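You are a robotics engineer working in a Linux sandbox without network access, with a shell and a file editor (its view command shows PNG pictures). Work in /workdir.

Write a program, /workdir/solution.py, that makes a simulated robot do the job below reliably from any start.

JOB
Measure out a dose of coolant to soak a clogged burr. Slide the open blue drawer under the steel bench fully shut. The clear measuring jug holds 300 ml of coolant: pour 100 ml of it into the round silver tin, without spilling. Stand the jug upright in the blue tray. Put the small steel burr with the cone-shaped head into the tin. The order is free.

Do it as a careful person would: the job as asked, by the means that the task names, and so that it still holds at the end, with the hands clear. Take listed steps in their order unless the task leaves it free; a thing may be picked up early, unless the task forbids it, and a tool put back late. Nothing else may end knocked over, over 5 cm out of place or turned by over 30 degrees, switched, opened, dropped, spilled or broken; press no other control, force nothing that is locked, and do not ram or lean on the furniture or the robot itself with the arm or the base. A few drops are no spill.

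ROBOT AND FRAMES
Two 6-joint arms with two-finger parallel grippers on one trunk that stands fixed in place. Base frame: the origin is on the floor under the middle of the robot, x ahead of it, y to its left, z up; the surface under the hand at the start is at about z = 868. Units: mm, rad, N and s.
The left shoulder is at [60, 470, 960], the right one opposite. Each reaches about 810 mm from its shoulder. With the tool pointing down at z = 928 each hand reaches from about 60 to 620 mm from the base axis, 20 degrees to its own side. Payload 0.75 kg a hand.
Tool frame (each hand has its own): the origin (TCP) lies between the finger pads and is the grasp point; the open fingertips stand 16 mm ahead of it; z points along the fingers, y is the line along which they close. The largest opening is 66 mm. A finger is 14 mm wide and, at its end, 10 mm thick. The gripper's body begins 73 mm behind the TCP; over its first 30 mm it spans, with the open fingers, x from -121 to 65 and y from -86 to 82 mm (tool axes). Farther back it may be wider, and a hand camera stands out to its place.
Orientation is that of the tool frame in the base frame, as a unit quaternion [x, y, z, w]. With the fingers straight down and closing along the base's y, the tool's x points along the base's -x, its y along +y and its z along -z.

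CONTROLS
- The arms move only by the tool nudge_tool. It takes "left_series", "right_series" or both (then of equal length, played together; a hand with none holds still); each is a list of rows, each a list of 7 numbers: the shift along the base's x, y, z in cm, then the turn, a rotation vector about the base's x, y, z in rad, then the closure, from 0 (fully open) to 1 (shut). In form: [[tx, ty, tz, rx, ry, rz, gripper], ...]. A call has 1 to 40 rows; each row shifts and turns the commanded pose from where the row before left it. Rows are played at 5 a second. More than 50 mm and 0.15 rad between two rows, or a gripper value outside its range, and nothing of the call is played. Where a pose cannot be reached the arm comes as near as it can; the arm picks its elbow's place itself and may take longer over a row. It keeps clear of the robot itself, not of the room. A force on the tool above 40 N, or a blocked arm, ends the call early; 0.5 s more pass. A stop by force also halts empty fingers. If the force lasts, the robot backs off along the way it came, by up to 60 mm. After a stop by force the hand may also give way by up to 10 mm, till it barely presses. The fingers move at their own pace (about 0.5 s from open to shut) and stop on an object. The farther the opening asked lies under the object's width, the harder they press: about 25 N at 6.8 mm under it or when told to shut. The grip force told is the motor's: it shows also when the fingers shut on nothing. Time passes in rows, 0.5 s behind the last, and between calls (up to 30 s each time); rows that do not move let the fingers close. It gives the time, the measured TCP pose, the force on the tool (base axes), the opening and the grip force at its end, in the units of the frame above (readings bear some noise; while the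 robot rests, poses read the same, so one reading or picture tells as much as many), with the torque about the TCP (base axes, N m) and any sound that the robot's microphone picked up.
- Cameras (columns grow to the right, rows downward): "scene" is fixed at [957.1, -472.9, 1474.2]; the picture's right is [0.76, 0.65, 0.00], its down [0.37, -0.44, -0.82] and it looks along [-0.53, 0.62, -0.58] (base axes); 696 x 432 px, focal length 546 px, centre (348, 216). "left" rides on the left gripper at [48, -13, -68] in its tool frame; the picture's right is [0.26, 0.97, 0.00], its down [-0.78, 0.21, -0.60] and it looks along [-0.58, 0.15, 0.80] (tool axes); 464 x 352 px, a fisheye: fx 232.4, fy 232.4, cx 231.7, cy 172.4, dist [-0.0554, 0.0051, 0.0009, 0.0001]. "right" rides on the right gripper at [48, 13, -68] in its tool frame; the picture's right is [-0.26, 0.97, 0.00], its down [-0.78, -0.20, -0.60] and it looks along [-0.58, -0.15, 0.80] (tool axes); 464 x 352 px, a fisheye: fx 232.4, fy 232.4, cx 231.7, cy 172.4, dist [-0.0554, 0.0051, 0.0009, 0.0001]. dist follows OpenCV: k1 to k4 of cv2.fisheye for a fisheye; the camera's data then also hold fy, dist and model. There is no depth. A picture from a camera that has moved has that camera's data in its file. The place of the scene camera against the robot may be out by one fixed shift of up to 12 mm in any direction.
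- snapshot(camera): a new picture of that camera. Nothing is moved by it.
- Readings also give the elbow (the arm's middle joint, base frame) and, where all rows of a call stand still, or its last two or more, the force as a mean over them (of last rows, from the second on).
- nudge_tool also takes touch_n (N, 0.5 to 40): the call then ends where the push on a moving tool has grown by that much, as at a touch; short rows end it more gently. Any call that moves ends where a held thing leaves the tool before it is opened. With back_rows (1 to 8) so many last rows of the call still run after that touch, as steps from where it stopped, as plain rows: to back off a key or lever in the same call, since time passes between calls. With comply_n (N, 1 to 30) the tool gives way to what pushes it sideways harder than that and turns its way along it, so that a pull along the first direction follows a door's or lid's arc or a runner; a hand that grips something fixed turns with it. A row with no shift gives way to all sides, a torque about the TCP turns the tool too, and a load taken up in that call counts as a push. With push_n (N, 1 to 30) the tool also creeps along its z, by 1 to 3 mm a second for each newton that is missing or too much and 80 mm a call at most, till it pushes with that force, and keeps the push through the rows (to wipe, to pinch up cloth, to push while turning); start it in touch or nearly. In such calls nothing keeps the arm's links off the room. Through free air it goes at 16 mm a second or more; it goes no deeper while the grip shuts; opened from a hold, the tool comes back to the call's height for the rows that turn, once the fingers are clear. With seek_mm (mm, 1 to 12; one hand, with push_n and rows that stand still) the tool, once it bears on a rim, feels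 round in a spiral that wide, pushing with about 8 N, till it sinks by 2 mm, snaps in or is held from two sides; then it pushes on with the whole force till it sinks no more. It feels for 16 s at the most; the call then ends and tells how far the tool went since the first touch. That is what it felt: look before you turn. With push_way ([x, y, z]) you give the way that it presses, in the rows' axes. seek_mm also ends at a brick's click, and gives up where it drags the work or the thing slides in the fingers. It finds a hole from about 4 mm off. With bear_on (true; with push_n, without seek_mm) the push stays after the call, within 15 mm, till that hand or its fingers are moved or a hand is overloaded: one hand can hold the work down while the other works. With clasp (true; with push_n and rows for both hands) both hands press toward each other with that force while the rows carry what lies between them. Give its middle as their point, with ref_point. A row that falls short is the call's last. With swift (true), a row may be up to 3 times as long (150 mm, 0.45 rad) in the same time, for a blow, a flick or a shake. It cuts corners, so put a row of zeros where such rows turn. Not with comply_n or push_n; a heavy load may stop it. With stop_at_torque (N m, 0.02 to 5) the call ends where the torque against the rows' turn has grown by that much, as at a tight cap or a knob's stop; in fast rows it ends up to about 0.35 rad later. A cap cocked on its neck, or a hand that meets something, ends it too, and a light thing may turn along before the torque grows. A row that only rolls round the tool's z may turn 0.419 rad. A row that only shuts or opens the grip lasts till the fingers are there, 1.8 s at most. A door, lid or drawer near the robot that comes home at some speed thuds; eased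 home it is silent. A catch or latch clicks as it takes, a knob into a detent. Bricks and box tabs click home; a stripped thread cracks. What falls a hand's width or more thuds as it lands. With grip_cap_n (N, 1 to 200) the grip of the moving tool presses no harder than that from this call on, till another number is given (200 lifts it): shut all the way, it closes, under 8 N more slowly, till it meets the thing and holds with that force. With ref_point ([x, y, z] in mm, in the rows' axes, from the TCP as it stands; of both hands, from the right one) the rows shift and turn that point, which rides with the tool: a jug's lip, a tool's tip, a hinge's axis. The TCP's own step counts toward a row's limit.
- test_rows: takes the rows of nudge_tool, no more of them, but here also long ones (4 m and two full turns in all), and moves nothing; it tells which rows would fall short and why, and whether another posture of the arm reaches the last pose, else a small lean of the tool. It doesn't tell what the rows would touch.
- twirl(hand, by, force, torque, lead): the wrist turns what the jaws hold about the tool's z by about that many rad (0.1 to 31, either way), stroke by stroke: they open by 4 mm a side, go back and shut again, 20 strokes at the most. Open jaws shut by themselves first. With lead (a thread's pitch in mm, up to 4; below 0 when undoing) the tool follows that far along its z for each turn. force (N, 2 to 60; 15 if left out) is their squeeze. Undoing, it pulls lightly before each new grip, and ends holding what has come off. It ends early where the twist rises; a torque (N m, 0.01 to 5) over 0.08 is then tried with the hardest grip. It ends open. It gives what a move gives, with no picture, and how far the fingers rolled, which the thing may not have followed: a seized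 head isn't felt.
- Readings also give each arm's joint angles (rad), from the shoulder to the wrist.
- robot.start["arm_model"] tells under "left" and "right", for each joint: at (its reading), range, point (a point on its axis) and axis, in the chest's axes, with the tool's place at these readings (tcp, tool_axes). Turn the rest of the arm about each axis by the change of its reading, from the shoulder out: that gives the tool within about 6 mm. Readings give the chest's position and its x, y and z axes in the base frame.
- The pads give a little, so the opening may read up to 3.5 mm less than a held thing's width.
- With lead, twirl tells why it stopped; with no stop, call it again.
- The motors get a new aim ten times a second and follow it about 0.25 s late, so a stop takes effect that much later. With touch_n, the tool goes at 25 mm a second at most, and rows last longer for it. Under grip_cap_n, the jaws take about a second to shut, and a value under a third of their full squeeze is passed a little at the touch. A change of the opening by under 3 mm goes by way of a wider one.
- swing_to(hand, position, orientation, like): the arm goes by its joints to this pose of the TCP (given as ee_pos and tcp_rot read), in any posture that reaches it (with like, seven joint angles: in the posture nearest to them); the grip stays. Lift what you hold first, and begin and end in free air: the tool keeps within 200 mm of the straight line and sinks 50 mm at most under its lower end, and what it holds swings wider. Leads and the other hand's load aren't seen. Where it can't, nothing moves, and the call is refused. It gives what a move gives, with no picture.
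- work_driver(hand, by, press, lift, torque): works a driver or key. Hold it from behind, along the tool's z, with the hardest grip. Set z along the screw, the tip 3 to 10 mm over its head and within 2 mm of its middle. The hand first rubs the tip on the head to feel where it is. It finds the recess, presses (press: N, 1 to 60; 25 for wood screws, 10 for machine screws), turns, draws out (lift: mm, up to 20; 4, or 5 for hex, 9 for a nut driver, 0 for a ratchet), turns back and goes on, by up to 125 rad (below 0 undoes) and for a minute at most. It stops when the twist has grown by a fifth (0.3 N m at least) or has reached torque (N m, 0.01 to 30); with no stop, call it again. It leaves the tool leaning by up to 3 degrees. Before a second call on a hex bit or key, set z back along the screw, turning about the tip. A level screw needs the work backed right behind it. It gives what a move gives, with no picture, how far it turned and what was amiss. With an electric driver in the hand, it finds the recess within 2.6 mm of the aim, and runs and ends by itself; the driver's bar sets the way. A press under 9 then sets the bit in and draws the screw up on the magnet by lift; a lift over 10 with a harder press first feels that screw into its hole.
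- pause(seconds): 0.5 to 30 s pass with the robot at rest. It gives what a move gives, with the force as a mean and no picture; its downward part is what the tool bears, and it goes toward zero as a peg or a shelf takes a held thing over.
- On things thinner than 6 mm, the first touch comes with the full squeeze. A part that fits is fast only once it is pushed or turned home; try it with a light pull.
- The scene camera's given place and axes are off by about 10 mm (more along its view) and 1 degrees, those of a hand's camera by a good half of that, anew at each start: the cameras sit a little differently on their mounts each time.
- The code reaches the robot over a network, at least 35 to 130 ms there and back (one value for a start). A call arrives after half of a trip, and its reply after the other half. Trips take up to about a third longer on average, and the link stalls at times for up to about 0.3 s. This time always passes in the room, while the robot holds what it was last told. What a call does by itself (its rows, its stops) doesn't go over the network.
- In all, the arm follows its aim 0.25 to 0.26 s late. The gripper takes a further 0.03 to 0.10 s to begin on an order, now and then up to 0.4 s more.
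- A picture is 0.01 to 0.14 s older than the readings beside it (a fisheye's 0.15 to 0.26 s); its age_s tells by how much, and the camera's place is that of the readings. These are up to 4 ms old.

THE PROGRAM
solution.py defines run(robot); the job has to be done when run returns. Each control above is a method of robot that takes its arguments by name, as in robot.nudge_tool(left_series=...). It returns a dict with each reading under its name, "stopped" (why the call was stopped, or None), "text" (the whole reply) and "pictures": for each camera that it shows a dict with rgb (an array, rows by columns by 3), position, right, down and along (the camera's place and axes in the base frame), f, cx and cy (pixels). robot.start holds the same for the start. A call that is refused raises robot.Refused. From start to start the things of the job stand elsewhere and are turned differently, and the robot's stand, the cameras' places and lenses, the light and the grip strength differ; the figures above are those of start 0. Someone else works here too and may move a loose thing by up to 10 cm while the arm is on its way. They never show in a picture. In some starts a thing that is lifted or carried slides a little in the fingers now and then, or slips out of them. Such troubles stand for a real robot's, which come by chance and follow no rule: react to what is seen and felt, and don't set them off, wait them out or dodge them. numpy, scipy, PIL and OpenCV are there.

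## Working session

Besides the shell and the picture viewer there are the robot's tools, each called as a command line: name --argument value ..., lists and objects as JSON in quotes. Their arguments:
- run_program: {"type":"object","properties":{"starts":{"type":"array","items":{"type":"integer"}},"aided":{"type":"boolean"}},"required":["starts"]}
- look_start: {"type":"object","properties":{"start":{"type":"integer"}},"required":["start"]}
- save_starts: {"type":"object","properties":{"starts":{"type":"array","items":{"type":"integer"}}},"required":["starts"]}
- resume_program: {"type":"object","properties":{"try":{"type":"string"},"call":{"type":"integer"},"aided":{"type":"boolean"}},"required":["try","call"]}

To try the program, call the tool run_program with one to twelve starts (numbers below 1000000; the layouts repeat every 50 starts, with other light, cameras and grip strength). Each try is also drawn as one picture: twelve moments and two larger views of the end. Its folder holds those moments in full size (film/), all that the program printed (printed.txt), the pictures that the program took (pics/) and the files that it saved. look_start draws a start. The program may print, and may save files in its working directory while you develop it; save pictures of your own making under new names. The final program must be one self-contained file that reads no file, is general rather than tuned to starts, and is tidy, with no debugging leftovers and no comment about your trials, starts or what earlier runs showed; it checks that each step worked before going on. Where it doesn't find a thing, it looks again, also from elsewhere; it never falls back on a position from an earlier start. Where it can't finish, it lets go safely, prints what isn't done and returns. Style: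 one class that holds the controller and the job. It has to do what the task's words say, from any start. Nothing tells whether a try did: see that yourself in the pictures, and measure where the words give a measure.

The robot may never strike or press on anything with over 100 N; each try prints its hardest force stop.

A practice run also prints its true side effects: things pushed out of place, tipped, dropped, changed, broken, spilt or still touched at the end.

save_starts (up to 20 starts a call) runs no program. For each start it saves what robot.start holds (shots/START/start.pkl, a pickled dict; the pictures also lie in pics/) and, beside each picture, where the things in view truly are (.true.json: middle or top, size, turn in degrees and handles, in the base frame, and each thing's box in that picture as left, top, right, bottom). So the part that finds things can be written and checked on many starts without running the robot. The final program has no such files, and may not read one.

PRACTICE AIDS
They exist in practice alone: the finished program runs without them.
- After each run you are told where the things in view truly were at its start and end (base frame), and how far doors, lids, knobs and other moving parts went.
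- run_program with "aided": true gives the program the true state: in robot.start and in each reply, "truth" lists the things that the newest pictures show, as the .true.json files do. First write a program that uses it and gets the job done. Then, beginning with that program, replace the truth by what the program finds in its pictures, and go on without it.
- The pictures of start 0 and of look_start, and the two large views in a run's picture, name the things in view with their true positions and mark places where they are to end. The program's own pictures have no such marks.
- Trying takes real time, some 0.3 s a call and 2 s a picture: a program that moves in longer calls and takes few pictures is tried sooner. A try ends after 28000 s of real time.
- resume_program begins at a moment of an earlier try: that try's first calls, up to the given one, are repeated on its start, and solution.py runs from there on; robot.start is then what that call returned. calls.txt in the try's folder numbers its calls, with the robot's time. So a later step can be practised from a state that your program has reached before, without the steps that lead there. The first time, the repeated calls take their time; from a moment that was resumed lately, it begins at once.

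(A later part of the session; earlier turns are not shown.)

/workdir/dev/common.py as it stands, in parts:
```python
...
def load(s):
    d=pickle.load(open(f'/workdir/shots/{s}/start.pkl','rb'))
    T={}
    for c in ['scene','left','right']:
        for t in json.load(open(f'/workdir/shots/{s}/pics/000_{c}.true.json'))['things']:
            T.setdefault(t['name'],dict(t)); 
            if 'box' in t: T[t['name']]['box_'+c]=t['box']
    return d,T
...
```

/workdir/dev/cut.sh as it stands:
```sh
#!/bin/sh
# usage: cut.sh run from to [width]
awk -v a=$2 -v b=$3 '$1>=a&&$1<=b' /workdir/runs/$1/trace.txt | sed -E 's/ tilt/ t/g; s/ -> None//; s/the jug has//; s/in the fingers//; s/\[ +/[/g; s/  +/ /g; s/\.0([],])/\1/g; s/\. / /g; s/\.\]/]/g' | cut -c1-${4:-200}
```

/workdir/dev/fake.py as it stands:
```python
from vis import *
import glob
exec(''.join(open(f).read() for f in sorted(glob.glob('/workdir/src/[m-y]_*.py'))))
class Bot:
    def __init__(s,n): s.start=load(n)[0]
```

```bash
cd /workdir; cat src/e_find.py; cd dev; cat i3.py; cat i4.py; python i4.py '028' | head -40
```

```text
def fit_held(view, outline, pose):
    return fit(view, outline, pose, np.array([3, 1.5, 3, 0.015, 0.04, 0.015]), (3, 2, 1.5, 1.2))


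def held_fits(view, taken, outline_for, pitches, heights):
    """The best fits of a jug that has pitched by so many degrees about the fingertips, which are so high on its wall."""
    tips, edges, guesses = taken[0] + taken[1] @ [56, 0, 55], blur(view["edges"], 1.2), []
    shifts = np.mgrid[-8:9:2, -1.5:2:1.5, -12:13:1.5].reshape(3, -1).T
    for pitch, height in product(rad(pitches), heights):
        axes = taken[1] @ about_y(-pitch)
        foot, outline = tips - axes @ [51 + height / 11, 0, height], outline_for(axes)
        points, tangents = (part @ axes.T for part in outline((view["eye"] - foot) @ axes))
        feet = foot + shifts @ axes.T
        pose = feet[agreement(edges, *across(view, feet[:, None] + points, tangents)).mean(1).argmax()], axes
        guesses.append((match(dict(view, edges=edges), outline, pose), outline, pose))
    return [fit_held(view, *guess[1:]) for guess in sorted(guesses, key=lambda guess: -guess[0])[:6]]


def find_held(view, taken, last, up, volume):
    """The pose of the jug that hangs by its handle, in a view in the tool frame: as last seen, or slid from as taken.

    Once it has slid so far that its foot is out of view, it is the coolant's surface that shows where it hangs.
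    """
    def wet(axes):
        return wet_outline(up @ axes, volume)

    kept = fit_held(view, held_outline, last)
    near = max(held_fits(view, taken, lambda _: held_outline, range(-4, 31, 2), [57]), key=lambda pair: pair[1])
    far = max(held_fits(view, taken, wet, range(-4, 31, 4), [84, 108]), key=lambda pair: pair[1])
    near = kept if kept[1] > near[1] - 0.04 else near
    return far if far[1] > max(near[1] - 0.05, fit_held(view, wet(near[0][1]), near[0])[1] + 0.05) else near


def find_burr(view, near, span, allowed):
    """The place on the bench that looks most like the burr's dark shape, and how much; its x points to the cone's tip."""
    places = bench_grid(near, span + 40, 2).reshape(span + 41, span + 41, 3)
    pixels = project(view, places + 5 * UP)
    matt = cv2.morphologyEx(sample(view["light"], pixels), cv2.MORPH_OPEN, np.ones((3, 3)))
    dark = np.minimum(cv2.morphologyEx(matt, cv2.MORPH_BLACKHAT, np.ones((11, 11))), 0.5)
    usable = allowed(places) & (np.abs(places - near)[..., :2].max(axis=2) <= span)
    usable &= cv2.blur(sample(view["free"], pixels), (25, 25)) > 0.85
    usable &= blur(np.abs(sample(view["green"] - np.median(view["green"]), pixels)), 2) < 0.1
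    offsets, ray = bench_grid([0, 0], 36, 2).reshape(37, 37, 3), unit(view["eye"] - near)
    best = (None, 0.0)
    for axes in (about_z(a) for a in rad(np.arange(0, 180, 7.5))):
        x, y = offsets @ axes[:, 0], np.abs(offsets @ axes[:, 1])
        radius = np.interp(x, [-27, -25, 6, 9, 25, 27], [-1, 3, 3, 5.5, 1, -1]) * np.hypot(1, ray @ axes[:, 1] / ray[2])
        shape = np.clip((radius - y) / 3 + 0.5, 0, 1) * (np.abs(x) < 27)
        window = (np.abs(x) < 35) * (y < 12) * np.where((np.abs(x) > 28) & (y < 5), 6.0, 1.0)
        window /= window.sum()
        shape -= (window * shape).sum()
        variance = np.maximum(cv2.filter2D(dark ** 2, -1, window) - cv2.filter2D(dark, -1, window) ** 2, 0)
        scale = usable / np.sqrt((window * shape ** 2).sum() * (variance + 0.03 ** 2))
        for halves in (0, 1):
            score = cv2.filter2D(dark, -1, np.rot90(window * shape, 2 * halves).copy()) * scale
            if score.max() > best[1]:
                best = ((places.reshape(-1, 3)[score.argmax()], axes @ about_z(halves * np.pi)), score.max())
    return best


def paint(view):
    """Masks of the tray's sky blue, of the drawers' violet blue, and of what is plainly neither."""
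    r, g, b = np.moveaxis(np.log(blur(view["rgb"].astype(np.float32), 1.0) + 10), -1, 0)
    cast = view["light"] > np.percentile(view["light"], 60)
    cast &= np.abs(b - r) < 0.25
    g, b = g - np.median((g - r)[cast]), b - np.median((b - r)[cast])
    blue, sky = b - r > 0.35, g - r > 0.25 * (b - r)
    plain = (b - r < 0.2) & (view["light"] > np.median(view["light"][cast]) - 0.45)
    return (view["free"] * mask for mask in (blue & sky, blue & ~sky, plain))


def find_tray(views):
    """Middle and turn of the rectangle that covers the most blue and the least bare bench."""
    places = bench_grid([600, 200], 600, 10).reshape(121, 121, 3)
    votes, seen = 0, 0
    for view in views:
        sky, _, plain = paint(view)
        pixels = project(view, places + 22 * UP)
        votes, seen = votes + sample(sky - plain, pixels), seen + sample(sky + plain, pixels)
    votes, offsets = votes / np.maximum(seen, 1), bench_grid([0, 0], 250, 10).reshape(51, 51, 3)
    best = (None, 0.0)
    for axes in (about_z(a) for a in rad(np.arange(0, 180, 3))):
        inside = np.clip(([210, 135] - np.abs(offsets @ axes)[..., :2]) / 10, 0, 1).prod(axis=2)
        cover = cv2.filter2D(votes, -1, inside / inside.sum(), borderType=cv2.BORDER_CONSTANT)
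        if cover.max() > best[1]:
            best = ((places.reshape(-1, 3)[cover.argmax()], axes), cover.max())
    return best


def find_edge(view, front):
    """The x at which the bright bench top begins, behind the front of the open drawer, and how plain the step is."""
    xs = front[0] + np.arange(0.0, 250)
    pixels = project(view, np.stack(np.broadcast_arrays(xs[:, None], front[1] + np.arange(-250, 251, 10), BENCH), -1))
    light, free = sample(view["light"], pixels), sample(view["free"], pixels) > 0.9
    step = np.clip(light[6:] - light[:-6], -0.5, 0.5) * free[6:] * free[:-6]
    grey = (np.abs(sample(view["green"] - np.median(view["green"]), pixels)) < 0.04) * free
    bright = cv2.blur(((light > np.percentile(view["light"], 90) - 0.35) * grey).astype(np.float32), (1, 41))
    score = (step[:-20] * bright[26:]).mean(axis=1)
    return xs[3 + score.argmax()], score.max()


def find_drawer(view):
    """The middle of the upper front edge of a drawer that stands open, and the share of its top that shows blue.

    Either of its ends may be hidden, by the tray or by the picture's border.
    """
    places = np.mgrid[100:601:2, -900:701:10, DRAWER_TOP:DRAWER_TOP + 1].reshape(3, 251, 161).transpose(1, 2, 0)
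    (sky, violet, _), pixels = paint(view), project(view, places)
    top = cv2.blur(sample(violet, pixels), (43, 7), borderType=cv2.BORDER_CONSTANT)
    score = top - np.roll(top, -9, axis=0)
    row = score.max(axis=1).argmax()
    band = pixels[max(row - 10, 0):row + 11]
    votes = sample(violet, band).max(axis=0) - sample(view["free"] - sky - violet, band).min(axis=0) / 2
    cover = np.convolve(votes, np.ones(51), "same")
    return places[row, cover > cover.max() - 0.3].mean(axis=0) - [10, 0, 0], score.max()


def dose_in(view, tin):
    """The coolant in the tin in ml, from how far below the rim it meets the far wall."""
    z, angles = np.arange(-4, 58, 0.25), bearing(tin[0] - view["eye"]) + rad(np.arange(-40, 41, 2))
    wall = np.stack(np.broadcast_arrays(TIN_BORE * np.cos(angles), TIN_BORE * np.sin(angles), z[:, None]), -1)
    grey = sample(view["rgb"].astype(np.float32).mean(axis=2), project(view, tin[0] + wall @ tin[1].T))
    rise = np.gradient(blur(np.median(grey, axis=1)[:, None], 3)[:, 0], z) / np.median(grey[(z > 35) & (z < 45)])

    def middle(weight):
        weight = np.maximum(weight - weight.max() / 2, 0) * (np.abs(z - z[weight.argmax()]) < 4)
        return z @ weight / weight.sum()

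    fall = -rise * (z > 1) * (z < 45)
    if fall.max() < 0.035:
        return 0.0
    return max(0.0, TIN_DEPTH - middle(rise * (z > 45)) + middle(fall)) * np.pi * TIN_BORE ** 2 / 1000
import glob,re,numpy as np,sys
rows=[]
for r in sorted(glob.glob('/workdir/runs/02[3-9]_*/trace.txt')):
    seq=[]; peak=None; cur=None
    for l in open(r):
        if '> instalments' in l: cur=[]; seq.append(cur); peak=None
        m=re.search(r'< tip \[[^,]*,([^,]*),([^,]*),([^,]*),20\]',l)
        if m: peak=float(m.group(3))
        m=re.search(r'< gauge .*-> ([\d.]+) ',l)
        if m and peak is not None and cur is not None: cur.append([peak,float(m.group(1)),0]); peak=None
        if '< see_hold [] -> True' in l and cur: cur[-1][2]=1
        if '< instalments' in l or '! instalments' in l: cur=None; peak=None
    for c in seq:
        print(r[14:-10],' '.join('%.1f:%.0f%s'%(p,d,'*' if s else '') for p,d,s in c))
        for a,b,c_ in zip(c,c[1:],c[2:]):
            if not(b[2] or c_[2]) and b[1]>8: rows.append((c_[1]-b[1],b[1]-a[1],c_[0]-b[0],b[1]))
R=np.array(rows); print(len(R))
for name,m in (('all',R[:,0]>-99),('late',R[:,3]>55)):
    A=np.c_[R[m,1],R[m,2],np.ones(m.sum())]; x=np.linalg.lstsq(A,R[m,0],rcond=None)[0]; print(name,x,np.std(A@x-R[m,0]),m.sum())
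for r in R[R[:,3]>70]: print(r.round(2),end=' ')
import pickle,glob,numpy as np,sys
for r in sorted(glob.glob('/workdir/runs/%s_*'%sys.argv[1])):
    try: L=pickle.load(open(r+'/log.pkl','rb'))
    except Exception as e: continue
    last={}; out=[]
    for e in L:
        for k,t in e['T'].items():
            if 'drawer' in k or k=='raw tray': continue
            c=np.array(t.get('centre') or t.get('top'))
            if k in last and np.linalg.norm(c-last[k][0])>12:
                held=(k=='measuring jug' and (e['hold'] or last[k][1] or e['tag'] in('put_jug','stand_down','stand_for'))) or (k=='cone burr' and e['tag'] in('take_burr','drop_burr') and c[2]>890)
                if not held: out.append('%s n%d %s %s'%(k,e['n'],e['tag'],(c-last[k][0]).round()))
            last[k]=c,e['hold']
    if out: print(r[14:],out)
028_start21 ['hex key n9 survey [ 430. -420.  132.]', 'hex key n12 survey [-430.  420. -132.]', 'hex key n56 push_drawer [60.  0.  0.]', 'hex key n61 put_burr [ 370. -420.  132.]', 'cone burr n86 drop_burr [ -4.   1. -71.]']
028_start22 ['hex key n9 survey [ 430. -420.  132.]', 'hex key n14 survey [-430.  420. -132.]', 'hex key n51 push_drawer [60.  0.  0.]', 'hex key n56 put_burr [ 370. -420.  132.]', 'cone burr n79 drop_burr [ -1.   5. -72.]']
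028_start23 ['hex key n9 survey [ 430. -420.  132.]', 'hex key n12 survey [-430.  420. -132.]', 'hex key n55 push_drawer [60.  0.  0.]', 'hex key n60 put_burr [ 370. -420.  132.]', 'cone burr n87 drop_burr [  1.  -7. -74.]']
028_start25 ['hex key n9 survey [ 430. -420.  132.]', 'hex key n12 survey [-430.  420. -132.]', 'hex key n53 push_drawer [60.  0.  0.]', 'hex key n58 put_burr [ 370. -420.  132.]']
028_start26 ['hex key n9 survey [ 430. -420.  132.]', 'hex key n12 survey [-430.  420. -132.]', 'hex key n48 push_drawer [60.  0.  0.]', 'hex key n53 put_burr [ 370. -420.  132.]', 'cone burr n76 drop_burr [ -4.   3. -76.]']
028_start27 ['hex key n9 survey [ 430. -420.  132.]', 'cone burr n79 take_burr [-77. -49.   0.]', 'cone burr n110 drop_burr [ -1.   4. -75.]']
028_start28 ['hex key n9 survey [ 430. -420.  132.]', 'hex key n14 survey [-430.  420. -132.]', 'hex key n52 push_drawer [60.  0.  0.]', 'hex key n60 take_burr [ 370. -420.  132.]', 'offcut tin n75 drop_burr [ 11. -62.   0.]', 'cone burr n85 drop_burr [ -2.  -5. -69.]']
028_start29 ['hex key n9 survey [ 430. -420.  132.]', 'hex key n12 survey [-430.  420. -132.]', 'hex key n53 push_drawer [60.  0.  0.]', 'hex key n58 put_burr [ 370. -420.  132.]', 'offcut tin n77 drop_burr [-10.  59.   0.]', 'cone burr n85 drop_burr [-13.   3. -68.]']
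028_start30 ['hex key n9 survey [ 430. -420.  132.]', 'hex key n12 survey [-430.  420. -132.]', 'hex key n57 push_drawer [60.  0.  0.]', 'hex key n62 put_burr [ 370. -420.  132.]', 'cone burr n87 drop_burr [  4.  -2. -76.]']
028_start31 ['hex key n9 survey [ 430. -420.  132.]', 'hex key n12 survey [-430.  420. -132.]', 'hex key n54 push_drawer [60.  0.  0.]', 'hex key n59 put_burr [ 370. -420.  132.]', 'cone burr n82 drop_burr [ -4.   0. -73.]']
028_start32 ['hex key n9 survey [ 430. -420.  132.]', 'hex key n12 survey [-430.  420. -132.]', 'hex key n51 push_drawer [60.  0.  0.]', 'hex key n56 put_burr [ 370. -420.  132.]', 'cone burr n80 drop_burr [  3.  -2. -76.]']
028_start33 ['hex key n9 survey [ 430. -420.  132.]', 'hex key n12 survey [-430.  420. -132.]', 'hex key n51 push_drawer [60.  0.  0.]', 'hex key n56 put_burr [ 370. -420.  132.]', 'cone burr n78 drop_burr [  0.   3. -73.]']
```

```bash
cd /workdir; grep -n "pour_dose" runs/028_start22/trace.txt | head -3; dev/cut.sh 028_start22 86 200 230 | grep -v "spot\|< move\|< reach\|set_grip" | head -80
```

```text
79: 79 135.2 > pour_dose []
122:121 200.8 ! pour_dose the jug has slid far in the fingers 
140:134 215.1 > pour_dose []
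 89 146.1 < last_look [right] -> ([550 -39 880] yaw151 t0.3) 
 97 157.2 < see_hold [] -> False sc=0.00 slid d=[-0 -0 0.6] r=[0 0 0] est [541 -29 954] ([553 -36 881] yaw150 t0.4) w=13.7 b=9.6~ q3=65 F=[5.6, 8.6, 8.2] TRUE [529, -30, 953] y155.0 t1 f879.0
 97 157.2 < take_jug sc=0.00 slid d=[-0 -0 0.6] r=[0 0 0] est [541 -29 954] ([553 -36 881] yaw150 t0.4) w=13.7 b=9.6~ q3=65 F=[5.6, 8.6, 8.2] TRUE [529, -30, 953] y155.0 t1 f879.0
 97 157.2 > stand_for [right]
101 174.3 SLID 5 None p=[560 -79 1020] e=[-3 2 1] r=[0.7 0.9 -0.1] w=5.6 F=[-19.5, -9.6, -2.1] sc=0.00 slid d=[-0 -0 0.6] r=[0 0 0] est [501 -52 954] ([512 -46 882] yaw-156 t1.2) w=5.6 b=9.2~ q3=77 F=[-19.5, -9.6, -2.1] TRUE [503,
101 174.3 > stand_down []
107 181.8 < release [([517 -50 880] yaw-156 t0.0)] TRUE [503, -44, 952] y-168.0 t0 f880.0
107 181.8 < stand_down 
107 181.8 < stand_for 
110 185.9 locate jug [-2.5 -2.3 0 ] 0 tin [1.1 -0.3 0 ] tray [10 -6] 2 off [-1.3 -0.3 0.5 3 -0.2 -0.7] [-0.9 -0 -0.5 1.8 0.6 -0.3]
110 185.9 < locate [right,[jug,tin]] None
110 185.9 < best_grip [right] -> [right,griph50/0] 
111 186.9 > take_jug [right,griph50/0]
113 191.5 < last_look [right] -> ([523 -42 880] yaw-169 t0.2) 
118 197.8 < see_hold [] -> True sc=0.61 slid d=[3.9 -0.6 -0.3] r=[-0.1 -0.4 -0.6] est [522 -41 953] ([536 -39 881] yaw-167 t0.6) w=22.0 b=11.2 q3=88 F=[-8.9, -10.8, 1.3] TRUE [514, -40, 953] y-166.0 t0 f880.0
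118 197.8 < take_jug sc=0.61 slid d=[3.9 -0.6 -0.3] r=[-0.1 -0.4 -0.6] est [522 -41 953] ([536 -39 881] yaw-167 t0.6) w=22.0 b=11.2 q3=88 F=[-8.9, -10.8, 1.3] TRUE [514, -40, 953] y-166.0 t0 f880.0
119 199.2 > carry [([512 -334 880] yaw-83 t0.0)]
121 200.8 ! see_hold slid far sc=0.67 slid d=[4.2 -1.9 40.7] r=[0.5 -0 0.2] est [526 -42 954] ([540 -38 881] yaw-168 t1.5) w=22.0 b=11.1 q3=86 F=[-2.9, -4.2, -11.9] TRUE [519, -41, 953] y-168.0 t1 f880.0
121 200.8 ! carry slid far 
121 200.8 ! pour_dose slid far 
121 200.8 > recover []
123 202.8 > stand_down []
124 203.6 > put_jug [([539 -38 880] yaw-168 t0.0)]
134 215.1 < release [([539 -38 880] yaw-168 t0.0)] TRUE [524, -36, 952] y-168.0 t0 f880.0
134 215.1 < put_jug TRUE [524, -36, 952] y-168.0 t0 f880.0
134 215.1 < stand_down 
134 215.1 < recover 
134 215.1 > pour_dose []
137 220.6 locate jug [3.5 2.4 0 ] 0 tin [1.4 0.1 0 ] tray [10 -6] 2 off [-1.3 -0.3 0.5 3 -0.2 -0.7] [-0.9 -0.1 -0.4 1.8 0.4 -0.3]
137 220.6 < locate [right,[jug,tin]] None
137 220.6 < best_grip [right] -> [right,griph50/0] 
138 221.6 > take_jug [right,griph50/0]
140 226.5 < last_look [right] -> ([545 -33 880] yaw-168 t0.5) 
145 232.8 < see_hold [] -> True sc=0.61 slid d=[8.8 -1.2 -0.5] r=[-0.2 1.5 0.1] est [549 -32 952] ([560 -30 879] yaw-168 t1.5) w=21.7 b=11.7 q3=82 F=[-10.9, -12, 0.6] TRUE [539, -32, 952] y-167.0 t0 f880.0
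145 232.8 < take_jug sc=0.61 slid d=[8.8 -1.2 -0.5] r=[-0.2 1.5 0.1] est [549 -32 952] ([560 -30 879] yaw-168 t1.5) w=21.7 b=11.7 q3=82 F=[-10.9, -12, 0.6] TRUE [539, -32, 952] y-167.0 t0 f880.0
146 234.2 > carry [([513 -333 880] yaw-83 t0.0)]
148 235.8 < see_hold [] -> True sc=0.57 slid d=[1.5 -0.3 0.9] r=[0.1 5.2 0.1] est [548 -33 981] ([556 -31 908] yaw-168 t3.0) w=21.6 b=11.7 q3=80 F=[-1.5, -0.9, -15] TRUE [543, -33, 978] y-168.0 t4 f898.0
150 238.1 < see_hold [] -> False sc=0.58 slid d=[1.5 -0.3 0.9] r=[0.1 5.2 0.1] est [555 -29 984] ([569 -26 911] yaw-167 t0.9) w=21.6 b=11.7 q3=81 F=[0.3, 2.8, 2.9] TRUE [551, -29, 980] y-167.0 t0 f907.0
155 267.0 < see_hold [] -> True sc=0.59 slid d=[1.7 -0.3 3.6] r=[0.1 11.5 0.1] est [608 -245 973] ([609 -239 900] yaw-114 t5.8) w=21.8 b=10.7 q3=88 F=[-19.9, -0.4, -5.5] TRUE [606, -245, 970] y-114.0 t6 f888.0
157 269.5 < see_hold [] -> False sc=0.48 slid d=[1.7 -0.3 3.6] r=[0.1 11.5 0.1] est [611 -234 983] ([616 -222 911] yaw-114 t0.6) w=21.8 b=10.8 q3=89 F=[4.8, -0.4, 1.5] TRUE [610, -235, 980] y-114.0 t2 f905.0
159 275.1 < see_hold [] -> True sc=0.60 slid d=[1.4 -0.3 5.3] r=[0.2 14.6 -0 ] est [515 -347 982] ([513 -337 909] yaw-83 t2.2) w=21.8 b=10.2 q3=78 F=[22.2, -5, -7.5] TRUE [515, -347, 978] y-84.0 t3 f901.0
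161 276.6 < see_hold [] -> False sc=0.61 slid d=[1.4 -0.3 5.3] r=[0.2 14.6 -0 ] est [513 -343 985] ([512 -329 912] yaw-83 t0.8) w=21.8 b=10.2 q3=79 F=[3.4, -0.6, 0.6] TRUE [514, -342, 982] y-84.0 t1 f907.0
163 277.9 < see_hold [] -> False sc=0.60 slid d=[1.4 -0.3 5.3] r=[0.2 14.6 -0 ] est [514 -346 983] ([512 -332 910] yaw-83 t1.2) w=21.8 b=10.2 q3=78 F=[-20.6, 6.5, -5.5] TRUE [514, -346, 979] y-84.0 t2 f904.0
163 277.9 < carry 
166 284.1 < gauge [([494 -215 877] yaw-0 t0.4)] -> 0.00 sc=0.60 slid d=[1.4 -0.3 5.3] r=[0.2 14.6 -0 ] est [515 -347 983] ([513 -333 911] yaw-83 t1.1) w=21.8 b=10.2 q3=78 F=[-12.9, 2.5, -4.3] TRUE [515, -347, 979] y-84.0 t1 f905.0
166 284.1 > instalments [1.76,0.07,([494 -215 877] yaw-0 t0.4)]
167 288.3 < tip [1.76,0.07,0,48,60] 
170 289.9 < gauge [([494 -215 877] yaw-0 t0.4)] -> 0.00 sc=0.60 slid d=[1.4 -0.3 5.3] r=[0.2 14.6 -0 ] est [512 -335 1008] ([521 -379 950] yaw-85 t48.1) w=21.8 b=9.7 q3=68 F=[15.7, 1, 1.2] TRUE [512, -336, 1005] y-86.0 t48 f889.0
171 289.9 < see_hold [] -> False sc=0.79 slid d=[1.4 -0.3 5.3] r=[0.2 14.6 -0 ] est [512 -335 1008] ([521 -379 950] yaw-85 t48.1) w=21.8 b=9.7 q3=68 F=[15.7, 1, 1.2] TRUE [511, -335, 1005] y-85.0 t48 f889.0
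172 292.8 < tip [1.76,0.07,48,56.28,25] 
174 297.4 < tip [1.76,0.07,56.28,50.28,30] 
176 299.4 < gauge [([494 -215 877] yaw-0 t0.4)] -> 0.00 sc=0.79 slid d=[1.4 -0.3 5.3] r=[0.2 14.6 -0 ] est [509 -330 1004] ([518 -376 948] yaw-85 t49.7) w=21.8 b=9.7 q3=68 F=[6.4, 1.8, -0.7] TRUE [509, -331, 1002] y-85.0 t50 f886.
177 299.4 < see_hold [] -> False sc=0.78 slid d=[1.4 -0.3 5.3] r=[0.2 14.6 -0 ] est [509 -330 1004] ([518 -376 948] yaw-85 t49.7) w=21.8 b=9.7 q3=68 F=[6.4, 1.8, -0.7] TRUE [509, -331, 1002] y-85.0 t50 f886.0
178 302.1 < tip [1.76,0.07,50.28,58.28,25] 
180 306.7 < tip [1.76,0.07,58.28,52.28,30] 
182 308.8 < gauge [([494 -215 877] yaw-0 t0.4)] -> 0.00 sc=0.78 slid d=[1.4 -0.3 5.3] r=[0.2 14.6 -0 ] est [511 -327 1004] ([521 -375 949] yaw-86 t51.9) w=21.8 b=9.7 q3=68 F=[11.4, 2.8, -1.5] TRUE [511, -328, 1001] y-86.0 t52 f886
183 308.8 < see_hold [] -> False sc=0.77 slid d=[1.4 -0.3 5.3] r=[0.2 14.6 -0 ] est [511 -327 1004] ([521 -375 949] yaw-86 t51.9) w=21.8 b=9.7 q3=68 F=[11.4, 2.8, -1.5] TRUE [511, -328, 1001] y-86.0 t52 f886.0
184 311.7 < tip [1.76,0.07,52.28,60.28,25] 
186 316.5 < tip [1.76,0.07,60.28,54.28,30] 
188 318.5 < gauge [([494 -215 877] yaw-0 t0.4)] -> 11.25 sc=0.77 slid d=[1.4 -0.3 5.3] r=[0.2 14.6 -0 ] est [509 -326 1002] ([520 -377 949] yaw-86 t54.2) w=21.8 b=9.7 q3=67 F=[21.2, 4, 1.3] TRUE [509, -327, 1000] y-86.0 t54 f884.0
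189 318.5 < see_hold [] -> False sc=0.79 slid d=[1.4 -0.3 5.3] r=[0.2 14.6 -0 ] est [509 -326 1002] ([520 -377 949] yaw-86 t54.2) w=21.8 b=9.7 q3=67 F=[21.2, 4, 1.3] TRUE [509, -327, 1000] y-86.0 t54 f884.0
190 321.4 < tip [1.76,0.07,54.28,62.28,25] 
192 326.2 < tip [1.76,0.07,62.28,56.28,30] 
194 328.2 < gauge [([494 -215 877] yaw-0 t0.4)] -> 54.96 sc=0.79 slid d=[1.4 -0.3 5.3] r=[0.2 14.6 -0 ] est [510 -324 1002] ([521 -376 951] yaw-86 t56.2) w=21.8 b=9.7 q3=67 F=[18.2, 3.9, 1.1] TRUE [510, -325, 1000] y-87.0 t56 f885
195 328.2 < see_hold [] -> False sc=0.78 slid d=[1.4 -0.3 5.3] r=[0.2 14.6 -0 ] est [510 -324 1002] ([521 -376 951] yaw-86 t56.2) w=21.8 b=9.7 q3=67 F=[18.2, 3.9, 1.1] TRUE [510, -325, 1000] y-87.0 t56 f885.0
196 330.9 < tip [1.76,0.07,56.28,64.21,25] 
198 335.5 < tip [1.76,0.07,64.21,58.21,30] 
```

```bash
cd /workdir; cd dev; sed -i "s/02\[3-9\]_/02[7-9]_/; s/,20\\\\\]'/,25\\\\]'/" i3.py; grep -n "tip" i3.py; python i3.py
```

```text
7:        m=re.search(r'< tip \[[^,]*,([^,]*),([^,]*),([^,]*),25\]',l)
027_start10 
027_start107 
027_start12 
027_start15 
027_start16 
027_start17 
027_start18 
027_start18 
027_start20 
027_start55 
027_start57 
027_start6 
027_start8 
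028_start21 56.0:0 58.0:0 60.0:25 63.5:94 63.3:107
028_start22 56.3:0 58.3:0 60.3:11 62.3:55 64.2:100
028_start23 56.8:0 58.8:0 60.8:18 62.8:62 64.4:93 64.3:105
028_start25 56.6:0 58.6:0 60.6:14 62.6:55 64.5:100
028_start26 56.8:0 58.8:0 60.8:28 64.2:92 64.2:104
028_start27 56.3:0 58.3:0 60.3:0 62.3:39 65.0:96
028_start28 57.1:0 59.1:0 61.1:31 64.3:87 64.5:106
028_start29 57.7:0 59.7:0 61.7:0 63.7:2 65.7:47 68.0:94 67.8:104
028_start30 57.1:0 59.1:0 61.1:30 64.4:101
028_start31 56.6:0 58.6:0 60.6:1 62.6:55* 61.1:60* 59.6:61 61.0:78 61.7:91 61.6:96
028_start32 57.7:0 59.7:0 61.7:23 63.7:62 65.2:96
028_start33 56.3:0 58.3:0 60.3:35 63.3:93 63.2:104
24
all [ 0.20773804 16.80500757  1.78735278] 4.0007896391173325 24
late [ 0.22264998 12.84087703  1.70390856] 2.4705270793073244 11
[12.83 68.6  -0.19 93.97] [11.82 30.97 -0.11 92.78] [ 1.232e+01  6.402e+01 -6.000e-02  9.167e+01] [18.76 55.92  0.19 86.98] [10.45 46.48 -0.17 93.82] [13.25 17.14  0.67 78.06] [ 4.220e+00  1.325e+01 -3.000e-02  9.131e+01] [11.39 57.46 -0.11 92.69] 
```

```bash
cd /workdir; dev/cut.sh 028_start22 199 260 250 | grep -v "spot\|< reach\|set_grip" | head -50; python - <<'E'
import json
d=json.load(open('/workdir/shots/22/pics/000_scene.true.json')) if 0 else None
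E
ls shots/22 shots/22/pics
```

```text
202 337.5 < gauge [([494 -215 877] yaw-0 t0.4)] -> 99.78 sc=0.78 slid d=[1.4 -0.3 5.3] r=[0.2 14.6 -0 ] est [509 -321 1001] ([520 -375 952] yaw-87 t58.2) w=21.7 b=9.7 q3=67 F=[21.8, 6.3, 3] TRUE [509, -322, 998] y-87.0 t58 f884.0
203 337.5 < see_hold [] -> False sc=0.79 slid d=[1.4 -0.3 5.3] r=[0.2 14.6 -0 ] est [509 -321 1001] ([520 -375 952] yaw-87 t58.2) w=21.7 b=9.7 q3=67 F=[21.8, 6.3, 3] TRUE [509, -322, 998] y-87.0 t58 f884.0
204 343.2 < tip [1.76,0.07,54.21,0,60] 
204 343.2 < instalments 
204 343.2 < pour_dose 
204 343.2 > stow_jug []
204 343.2 > stand_for [left]
205 349.0 > carry [([487 -20 880] yaw180 t0.0)]
207 352.5 < see_hold [] -> False sc=0.49 slid d=[1.4 -0.3 5.3] r=[0.2 14.6 -0 ] est [513 -345 1024] ([511 -331 952] yaw-83 t1.3) w=21.7 b=9.7 q3=75 F=[-1.2, 1, -11.8] TRUE [514, -345, 1020] y-84.0 t2 f945.0
209 354.3 < see_hold [] -> False sc=0.53 slid d=[1.4 -0.3 5.3] r=[0.2 14.6 -0 ] est [544 -318 1025] ([544 -304 952] yaw-89 t0.9) w=21.7 b=9.9 q3=75 F=[10.4, -2.9, -8.6] TRUE [545, -318, 1021] y-90.0 t1 f947.0
211 356.4 < see_hold [] -> False sc=0.55 slid d=[1.4 -0.3 5.3] r=[0.2 14.6 -0 ] est [577 -289 1024] ([578 -275 951] yaw-97 t1.0) w=21.7 b=10.2 q3=75 F=[26, -3.7, -3.2] TRUE [578, -289, 1020] y-97.0 t2 f946.0
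213 358.3 < see_hold [] -> False sc=0.67 slid d=[1.4 -0.3 5.3] r=[0.2 14.6 -0 ] est [603 -266 1024] ([605 -252 951] yaw-102 t1.0) w=21.7 b=10.5 q3=75 F=[10.2, -1.9, -7.5] TRUE [603, -266, 1019] y-103.0 t2 f945.0
215 360.9 < see_hold [] -> False sc=0.59 slid d=[1.4 -0.3 5.3] r=[0.2 14.6 -0 ] est [603 -266 976] ([604 -253 903] yaw-103 t1.6) w=21.7 b=10.6 q3=79 F=[3.7, -1.6, 2.3] TRUE [602, -266, 971] y-103.0 t3 f896.0
218 371.5 < see_hold [] -> False sc=0.56 slid d=[1.4 -0.3 5.3] r=[0.2 14.6 -0 ] est [688 -115 973] ([698 -107 901] yaw-143 t0.5) w=21.7 b=11.9 q3=80 F=[17.7, 6.7, -10.3] TRUE [686, -115, 968] y-144.0 t2 f892.0
220 376.7 < see_hold [] -> False sc=0.60 slid d=[1.4 -0.3 5.3] r=[0.2 14.6 -0 ] est [689 -113 1016] ([698 -106 943] yaw-143 t0.7) w=21.7 b=11.8 q3=76 F=[-1.1, 0.8, -12.9] TRUE [687, -114, 1011] y-144.0 t2 f935.0
223 389.5 ! see_hold turned far sc=0.59 slid d=[2.4 -0.3 7.5] r=[0.3 19.8 0 ] est [673 -85 1014] ([679 -82 940] yaw-152 t5.3) w=21.7 b=11.8 q3=77 F=[19.7, 15.4, -5.9] TRUE [669, -85, 1010] y-152.0 t6 f928.0
223 389.5 ! carry turned far 
223 389.5 ! stand_for turned far 
223 389.5 ! stow_jug turned far 
223 389.5 > recover []
225 391.6 > stand_down []
226 393.1 < move [right,([640 -102 1019] yaw-151 t115.5),40] p=[640 -100 1016] e=[-0 2 -4] r=[0.3 0 0.3] w=21.7 F=[-18.6, -16.1, -3.7]
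226 393.1 > put_jug [([696 -72 880] yaw-151 t0.0)]
226 393.1 ! move a pose is out of the arm's reach p=[640 -100 1016] e=[-0 2 -4] r=[0.3 0 0.3] w=21.7 F=[-18.6, -16.1, -3.7]
226 393.1 ! put_jug a pose is out of the arm's reach sc=0.59 slid d=[2.4 -0.3 7.5] r=[0.3 19.8 0 ] est [690 -73 1010] ([696 -69 937] yaw-151 t5.2) w=21.7 b=12.2 q3=70 F=[-18.6, -16.1, -3.7] TRUE [686, -72, 1006] y-151.0 t6 f924.0
226 393.1 ! stand_down a pose is out of the arm's reach 
226 393.1 ! recover a pose is out of the arm's reach 
226 393.1 > recover []
228 394.6 > stand_down []
229 396.4 < move [right,([660 -100 1016] yaw-151 t115.3),40] p=[660 -97 1012] e=[0 3 -4] r=[0.2 0.1 0.4] w=21.7 F=[-23.4, -17.3, -5.5]
229 396.4 > put_jug [([716 -69 880] yaw-151 t0.0)]
229 396.4 ! move a pose is out of the arm's reach p=[660 -97 1012] e=[0 3 -4] r=[0.2 0.1 0.4] w=21.7 F=[-23.4, -17.3, -5.5]
229 396.4 ! put_jug a pose is out of the arm's reach sc=0.59 slid d=[2.4 -0.3 7.5] r=[0.3 19.8 0 ] est [710 -70 1007] ([716 -66 934] yaw-151 t5.1) w=21.7 b=12.7 q3=64 F=[-23.4, -17.3, -5.5] TRUE [706, -69, 1002] y-151.0 t6 f920.0
229 396.4 ! stand_down a pose is out of the arm's reach 
229 396.4 ! recover a pose is out of the arm's reach 
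229 396.4 > recover []
231 397.9 > stand_down []
232 398.7 < move [right,([660 -98 1012] yaw-151 t115.3),40] p=[660 -97 1014] e=[0 2 2] r=[0.3 -0.4 0.3] w=21.7 F=[-1.6, 0.8, -2.9]
232 398.7 > put_jug [([716 -67 880] yaw-151 t0.0)]
232 398.7 ! move a pose is out of the arm's reach p=[660 -97 1014] e=[0 2 2] r=[0.3 -0.4 0.3] w=21.7 F=[-1.6, 0.8, -2.9]
232 398.7 ! put_jug a pose is out of the arm's reach sc=0.59 slid d=[2.4 -0.3 7.5] r=[0.3 19.8 0 ] est [711 -69 1009] ([717 -65 936] yaw-151 t4.6) w=21.7 b=12.7 q3=64 F=[-1.6, 0.8, -2.9] TRUE [707, -68, 1005] y-151.0 t6 f923.0
232 398.7 ! stand_down a pose is out of the arm's reach 
232 398.7 ! recover a pose is out of the arm's reach 
232 398.7 > recover []
234 400.4 > stand_down []
235 401.1 < move [right,([661 -97 1015] yaw-151 t114.7),40] p=[661 -96 1016] e=[0 1 2] r=[0.1 -0.7 0.3] w=21.7 F=[-0.1, -1.5, -4.9]
235 401.1 > put_jug [([717 -65 880] yaw-151 t0.0)]
235 401.1 ! move a pose is out of the arm's reach p=[661 -96 1016] e=[0 1 2] r=[0.1 -0.7 0.3] w=21.7 F=[-0.1, -1.5, -4.9]
235 401.1 ! put_jug a pose is out of the arm's reach sc=0.59 slid d=[2.4 -0.3 7.5] r=[0.3 19.8 0 ] est [711 -68 1012] ([718 -63 939] yaw-150 t3.9) w=21.7 b=12.7 q3=64 F=[-0.1, -1.5, -4.9] TRUE [707, -67, 1008] y-150.0 t5 f927.0
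235 401.1 ! stand_down a pose is out of the arm's reach 
shots/22:
pics
start.pkl

shots/22/pics:
000_left.json
000_left.png
000_left.true.json
000_right.json
000_right.png
000_right.true.json
000_scene.json
000_scene.png
000_scene.true.json
```

```bash
cd /workdir; for s in 30 31; do echo == $s; grep -n "!" runs/028_start$s/trace.txt | cut -c1-120; done; cat dev/g5.py
```

```text
== 30
185:220 389.6 ! carry the jug could not be carried 
186:220 389.6 ! stand_for the jug could not be carried 
187:220 389.6 ! stow_jug the jug could not be carried 
229:257 449.8 ! see_hold the jug has slid far in the fingers sc=0.48 slid d=[ 0.9 -1.1 48.3] r=[-0.   1.4  0.3] est [460
230:257 449.8 ! carry the jug has slid far in the fingers 
231:257 449.8 ! stow_jug the jug has slid far in the fingers 
== 31
180:206 370.8 ! see_hold the jug has turned far in the fingers sc=0.74 slid d=[ 4.5 -0.4  8.7] r=[ 0.2 21.8  0.2] est [ 
181:206 370.8 ! carry the jug has turned far in the fingers 
182:206 370.8 ! stand_for the jug has turned far in the fingers 
183:206 370.8 ! stow_jug the jug has turned far in the fingers 
208:228 405.3 ! locate the left hand found no place to look from None
209:228 405.3 ! jug_in_tray the left hand found no place to look from 
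210:228 405.3 ! stow_jug the left hand found no place to look from 
298:337 605.4 ! carry the jug could not be carried 
299:337 605.4 ! stow_jug the jug could not be carried 
from fake import *
import time,traceback
D=np.degrees
class Fake(Job):
    def __init__(j,n,jit=None):
        d,T=load(n); j.now={}; j.grip=dict.fromkeys(HANDS,0.); j.hold=None
        j.aim={h:inverse(h,(SHOULDER[h]+[250,SENSE[h]*20,170],tool_axes(0,rad(20)))) for h in HANDS}
        r=T['raw tray']; j.poured=0.; j.peak=56.; j.out=[]; j.troubled=False; j.missed=[]
        j.where=dict(bench=(np.array([T['left bench drawer']['handles'][0][0]+88,0,880.]),np.eye(3)),tin=true_tin(T),jug=true_jug(T),tray=(np.array([*r['top'][:2],880.]),about_z(rad(r['yaw']))))
        if jit is not None:
            for k in ('jug','tin'):
                while True:
                    p=shifted(j.where[k],jit.uniform(30,100)*heading(jit.uniform(0,7))); o=j.where['tin' if k=='jug' else 'jug']
                    if np.linalg.norm(p[0]-o[0])>135 and p[0][0]>j.where['bench'][0][0]+(60 if k=='jug' else 40) and np.linalg.norm((p[0]-SHOULDER['right'])[:2])<(745 if k=='jug' else 620) and gap_to(placed(JUG_BALLS,p),'tray',j.where['tray'])>5: break
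                if jit.random()<0.5: j.where[k]=p
        j.camera={h:compose(invert(tool_of(d,h)),(v['eye'],v['axes'].T)) for h in HANDS for v in [make_view(d['pictures'][h])]}
        j.tmax=0; j.t=time.time()
    def pose(j,h): return forward(h,j.aim[h])
    def width(j,h): return (21 if j.hold.grip.at_handle else 4) if j.holds_jug(h) else 66
    def follow(j,h,path,speed=100,learn=True):
        j.tmax=max(j.tmax,time.time()-j.t); j.t=time.time()
        j.aim[h]=path[-1]
        if j.holds_jug(h): j.st.append((max(burden(j.hold,q) for q in path),min(D(q[2]) for q in path),compose(j.pose(h),j.hold.held)[0][2]-BENCH,max((compose(forward(h,q),j.hold.held)[0][0]-j.where['bench'][0][0],compose(forward(h,q),j.hold.held)[0][1]) for q in path)))
    def settle(j,*a): pass
    def resync(j,*a): pass
    def set_grip(j,*a): pass
    def ease_off(j,*a): pass
    def forget(j,*a): pass
    def locate(j,*a): pass
    def locate_tray(j,*a): pass
    def tray_from_scene(j): return None
    def feel(j,h,*a): j.move(h,shifted(j.pose(h),-14*UP))
    def look(j,c): return None
    def spot(j,*a): return True
    def search(j,*a): return j.where['tin']
    def call(j,*a,**k): pass
    def gauge(j,t): return j.poured
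    def see_hold(j): return False
    def last_look(j,h): return j.where['jug']
    def instalments(j,way,roll,tin):
        j.st=[]; j.tip(way,roll,0,68,1); j.tip(way,roll,68,0,1); j.poured=100.; j.hold=j.hold._replace(weight=3.)
        j.out.append('POUR %d/%d q%d'%(round(D(way-bearing(tin[0]-SHOULDER['right']))),round(D(roll)),min(s[1] for s in j.st)))
    def take_jug(j,h,g):
        j.st=[]; super().take_jug(h,g); rk=round(D(np.arccos(-g.tool[1][2,2])))
        j.out.append('%s%d%s%s %.1f/%d'%(h[0].upper(),rk,'h' if g.at_handle else 'r','' if j.hold.weight else '~',burden(j.hold,j.aim[h]),D(j.aim[h][2])))
    def stand_down(j):
        p=compose(j.pose(j.hold.hand),j.hold.held); j.out.append('~(%d,%d,%d)'%(p[0][0]-j.where['bench'][0][0],p[0][1],D(bearing(p[1][:,0])))); super().stand_down()
    def carry(j,p):
        j.st=[]; super().carry(p); hi=sum(s[2]>60 for s in j.st)
        j.out.append('>(%d,%d,%d)%s b%.1f'%(p[0][0]-j.where['bench'][0][0],p[0][1],D(bearing(p[1][:,0])),' H%d'%hi if hi else '',max(s[0] for s in j.st))+(' X%d,%d'%max(s[3] for s in j.st) if max(s[3] for s in j.st)[0]>300 else ''))
if __name__=='__main__':
  a=sys.argv[1:]; jit=None
  if a and a[0]=='j': jit=np.random.default_rng(int(a[1])); a=a[2:]
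  for n in (map(int,a) if a else range(40)):
    j=Fake(n,jit); t0=time.time(); w=dict(j.where)
    try: j.pour_dose(); j.stow_jug(); j.out.append('room%d'%j.room_in_tray(j.where['jug'])); j.let_go()
    except Exception as e: j.out.append('EXC '+repr(e)+str([f.name for f in traceback.extract_tb(e.__traceback__)][1:])+str([w[k][0][:2].round() for k in('jug','tin')]))
    print(n,' '.join(j.out),'%.0fs/%.0f'%(time.time()-t0,j.tmax),flush=True)
```

```bash
cd /workdir; dev/cut.sh 028_start30 195 225 250 | grep -v "spot\|< reach\|set_grip" | head -40; echo; dev/cut.sh 028_start31 195 232 220 | grep -v "spot\|< reach\|set_grip\|< move" | head -30
```

```text
195 344.5 < see_hold [] -> False sc=0.69 slid d=[0.5 -0.3 3.7] r=[0.3 7.4 -0.1] est [571 -129 1019] ([577 -119 947] yaw-123 t0.6) w=21.5 b=9.7 q3=95 F=[3.3, -0.5, 3.7] TRUE [567, -130, 1017] y-123.0 t2 f942.0
197 347.8 < see_hold [] -> False sc=0.69 slid d=[0.5 -0.3 3.7] r=[0.3 7.4 -0.1] est [599 -103 1020] ([609 -95 947] yaw-135 t0.5) w=21.4 b=10.3 q3=90 F=[-16.4, -9.1, -3.5] TRUE [595, -104, 1018] y-135.0 t2 f943.0
199 351.5 < see_hold [] -> False sc=0.64 slid d=[0.5 -0.3 3.7] r=[0.3 7.4 -0.1] est [598 -101 976] ([606 -92 903] yaw-135 t0.7) w=21.4 b=10.4 q3=94 F=[2.3, -0.4, 1.7] TRUE [594, -103, 974] y-135.0 t2 f898.0
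202 368.3 < see_hold [] -> True sc=0.58 slid d=[0.6 -0.3 5.7] r=[0.1 9 -0.1] est [443 7 975] ([454 6 902] yaw180 t1.7) w=21.4 b=11.1 q3=72 F=[-6.6, -22.9, -4.8] TRUE [439, 7, 972] y179.0 t3 f894.0
204 369.8 < see_hold [] -> False sc=0.58 slid d=[0.6 -0.3 5.7] r=[0.1 9 -0.1] est [447 9 979] ([460 7 907] yaw180 t1.1) w=21.4 b=11.1 q3=73 F=[-3.5, -13.2, -2] TRUE [443, 8, 976] y179.0 t1 f901.0
206 371.2 < see_hold [] -> True sc=0.56 slid d=[-2.1 -0.2 16.3] r=[0 -0.1 -0.3] est [442 9 977] ([467 9 907] yaw-180 t9.3) w=21.4 b=11.1 q3=73 F=[7.5, 18.3, -9.6] TRUE [440, 9, 977] y179.0 t1 f902.0
208 374.1 < see_hold [] -> False sc=0.59 slid d=[-2.1 -0.2 16.3] r=[0 -0.1 -0.3] est [423 8 980] ([437 7 908] yaw180 t1.1) w=21.4 b=11.0 q3=69 F=[1.4, 1.5, -13.4] TRUE [421, 7, 979] y179.0 t10 f893.0
210 375.9 < see_hold [] -> True sc=0.62 slid d=[0.8 -0.4 4.8] r=[0.3 9.9 -0 ] est [446 8 979] ([446 8 906] yaw180 t9.8) w=21.4 b=11.2 q3=67 F=[-10.7, -23.9, -5.9] TRUE [441, 8, 977] y179.0 t11 f890.0
212 379.0 < see_hold [] -> False sc=0.59 slid d=[0.8 -0.4 4.8] r=[0.3 9.9 -0 ] est [466 9 980] ([480 8 907] yaw-180 t0.9) w=21.4 b=11.3 q3=71 F=[0.8, 5, 3.2] TRUE [462, 8, 977] y180.0 t1 f903.0
214 380.7 < see_hold [] -> True sc=0.56 slid d=[-2 -0.4 16 ] r=[0.3 0.1 -0.1] est [441 7 977] ([466 6 908] yaw180 t10.2) w=21.4 b=11.1 q3=73 F=[9.4, 25.8, -7.7] TRUE [439, 7, 977] y179.0 t1 f903.0
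216 383.9 < see_hold [] -> True sc=0.62 slid d=[0.7 -0.4 6.7] r=[0.2 10.7 -0.1] est [423 8 978] ([423 7 905] yaw180 t10.0) w=21.4 b=10.9 q3=70 F=[2.1, 3.5, -12.8] TRUE [418, 8, 976] y179.0 t12 f886.0
218 387.1 < see_hold [] -> True sc=0.56 slid d=[-0.5 0.4 14.8] r=[0.1 3.8 0.3] est [443 9 978] ([466 8 908] yaw180 t7.4) w=21.4 b=11.1 q3=74 F=[0.4, 4.2, 1.9] TRUE [440, 9, 977] y179.0 t2 f901.0
220 389.6 < see_hold [] -> True sc=0.60 slid d=[4.3 -0.2 7.3] r=[0.2 12.2 -0.2] est [435 9 978] ([438 8 904] yaw-180 t7.8) w=21.4 b=11.0 q3=71 F=[-0.1, -1.4, -13.8] TRUE [427, 8, 978] y179.0 t8 f893.0
220 389.6 ! carry the jug could not be carried 
220 389.6 ! stand_for the jug could not be carried 
220 389.6 ! stow_jug the jug could not be carried 
220 389.6 > recover []
222 391.7 > stand_down []
223 392.6 < move [right,([376 9 987] yaw-179 t125.7),40] p=[376 9 988] e=[1 -1 1] r=[-0.4 -0.5 0.2] w=21.4 F=[-5, -15, -9.2]
223 392.6 > put_jug [([438 8 880] yaw-180 t0.0)]
224 395.1 < move [right,([365 9 967] yaw-180 t117.8),30] p=[366 8 966] e=[1 -0 -1] r=[-0.6 -0.4 0.2] w=21.4 F=[2.2, 4.3, 1.5]
225 396.2 < move [right,([365 9 963] yaw-180 t117.8),20] p=[365 8 961] e=[-0 -1 -2] r=[-0.4 -0.4 -0.1] w=21.4 F=[0.6, 0, 1.9]

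195 348.4 < tip [1.57,0.14,55.68,61.65,25] 
197 353.1 < tip [1.57,0.14,61.65,55.65,30] 
201 355.2 < gauge [([521 -200 881] yaw-0 t0.7)] -> 95.53 sc=0.79 slid d=[2.1 -0.2 2.6] r=[0.2 4.3 0.1] est [517 -313 1007] ([520 -365 955] yaw-105 t55.1) w=21.1 b=9.4 q3=71 F=[17.3, 5.4, 0.3] TRUE [523, -315, 1004] y-108
202 355.2 < see_hold [] -> False sc=0.78 slid d=[2.1 -0.2 2.6] r=[0.2 4.3 0.1] est [517 -313 1007] ([520 -365 955] yaw-105 t55.1) w=21.1 b=9.4 q3=71 F=[17.3, 5.4, 0.3] TRUE [523, -315, 1004] y-108.0 t58 f885.0
203 361.4 < tip [1.57,0.14,51.65,0,60] 
203 361.4 < instalments 
203 361.4 < pour_dose 
203 361.4 > stow_jug []
203 361.4 > stand_for [left]
204 367.2 > carry [([451 10 880] yaw180 t0.0)]
206 370.8 ! see_hold turned far sc=0.74 slid d=[4.5 -0.4 8.7] r=[0.2 21.8 0.2] est [516 -334 1003] ([514 -343 930] yaw-98 t16.8) w=21.6 b=8.6 q3=90 F=[-0.4, 2.4, -12.2] TRUE [520, -339, 1005] y-99.0 t17 f910.0
206 370.8 ! carry turned far 
206 370.8 ! stand_for turned far 
206 370.8 ! stow_jug turned far 
206 370.8 > recover []
208 372.9 > stand_down []
209 373.8 > put_jug [([514 -342 880] yaw-98 t0.0)]
221 390.1 < release [([514 -342 880] yaw-98 t0.0)] TRUE [517, -359, 952] y-99.0 t0 f880.0
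221 390.1 < put_jug TRUE [517, -359, 952] y-99.0 t0 f880.0
221 390.1 < stand_down 
221 390.1 < recover 
221 390.1 > stow_jug []
228 405.3 locate jug [-4 2.4 0 ] 1 tin [-5.5 3.3 0 ] tray [0 0] 0 off [-0.3 -0.1 0.5 -0.1 2.6 0 ] [1.3 0.1 0.1 -2.3 1 0.6]
228 405.3 ! locate the left hand found no place to look from None
228 405.3 ! jug_in_tray the left hand found no place to look from 
228 405.3 ! stow_jug the left hand found no place to look from 
228 405.3 > recover []
230 407.3 < recover 
230 407.3 > stow_jug []
```

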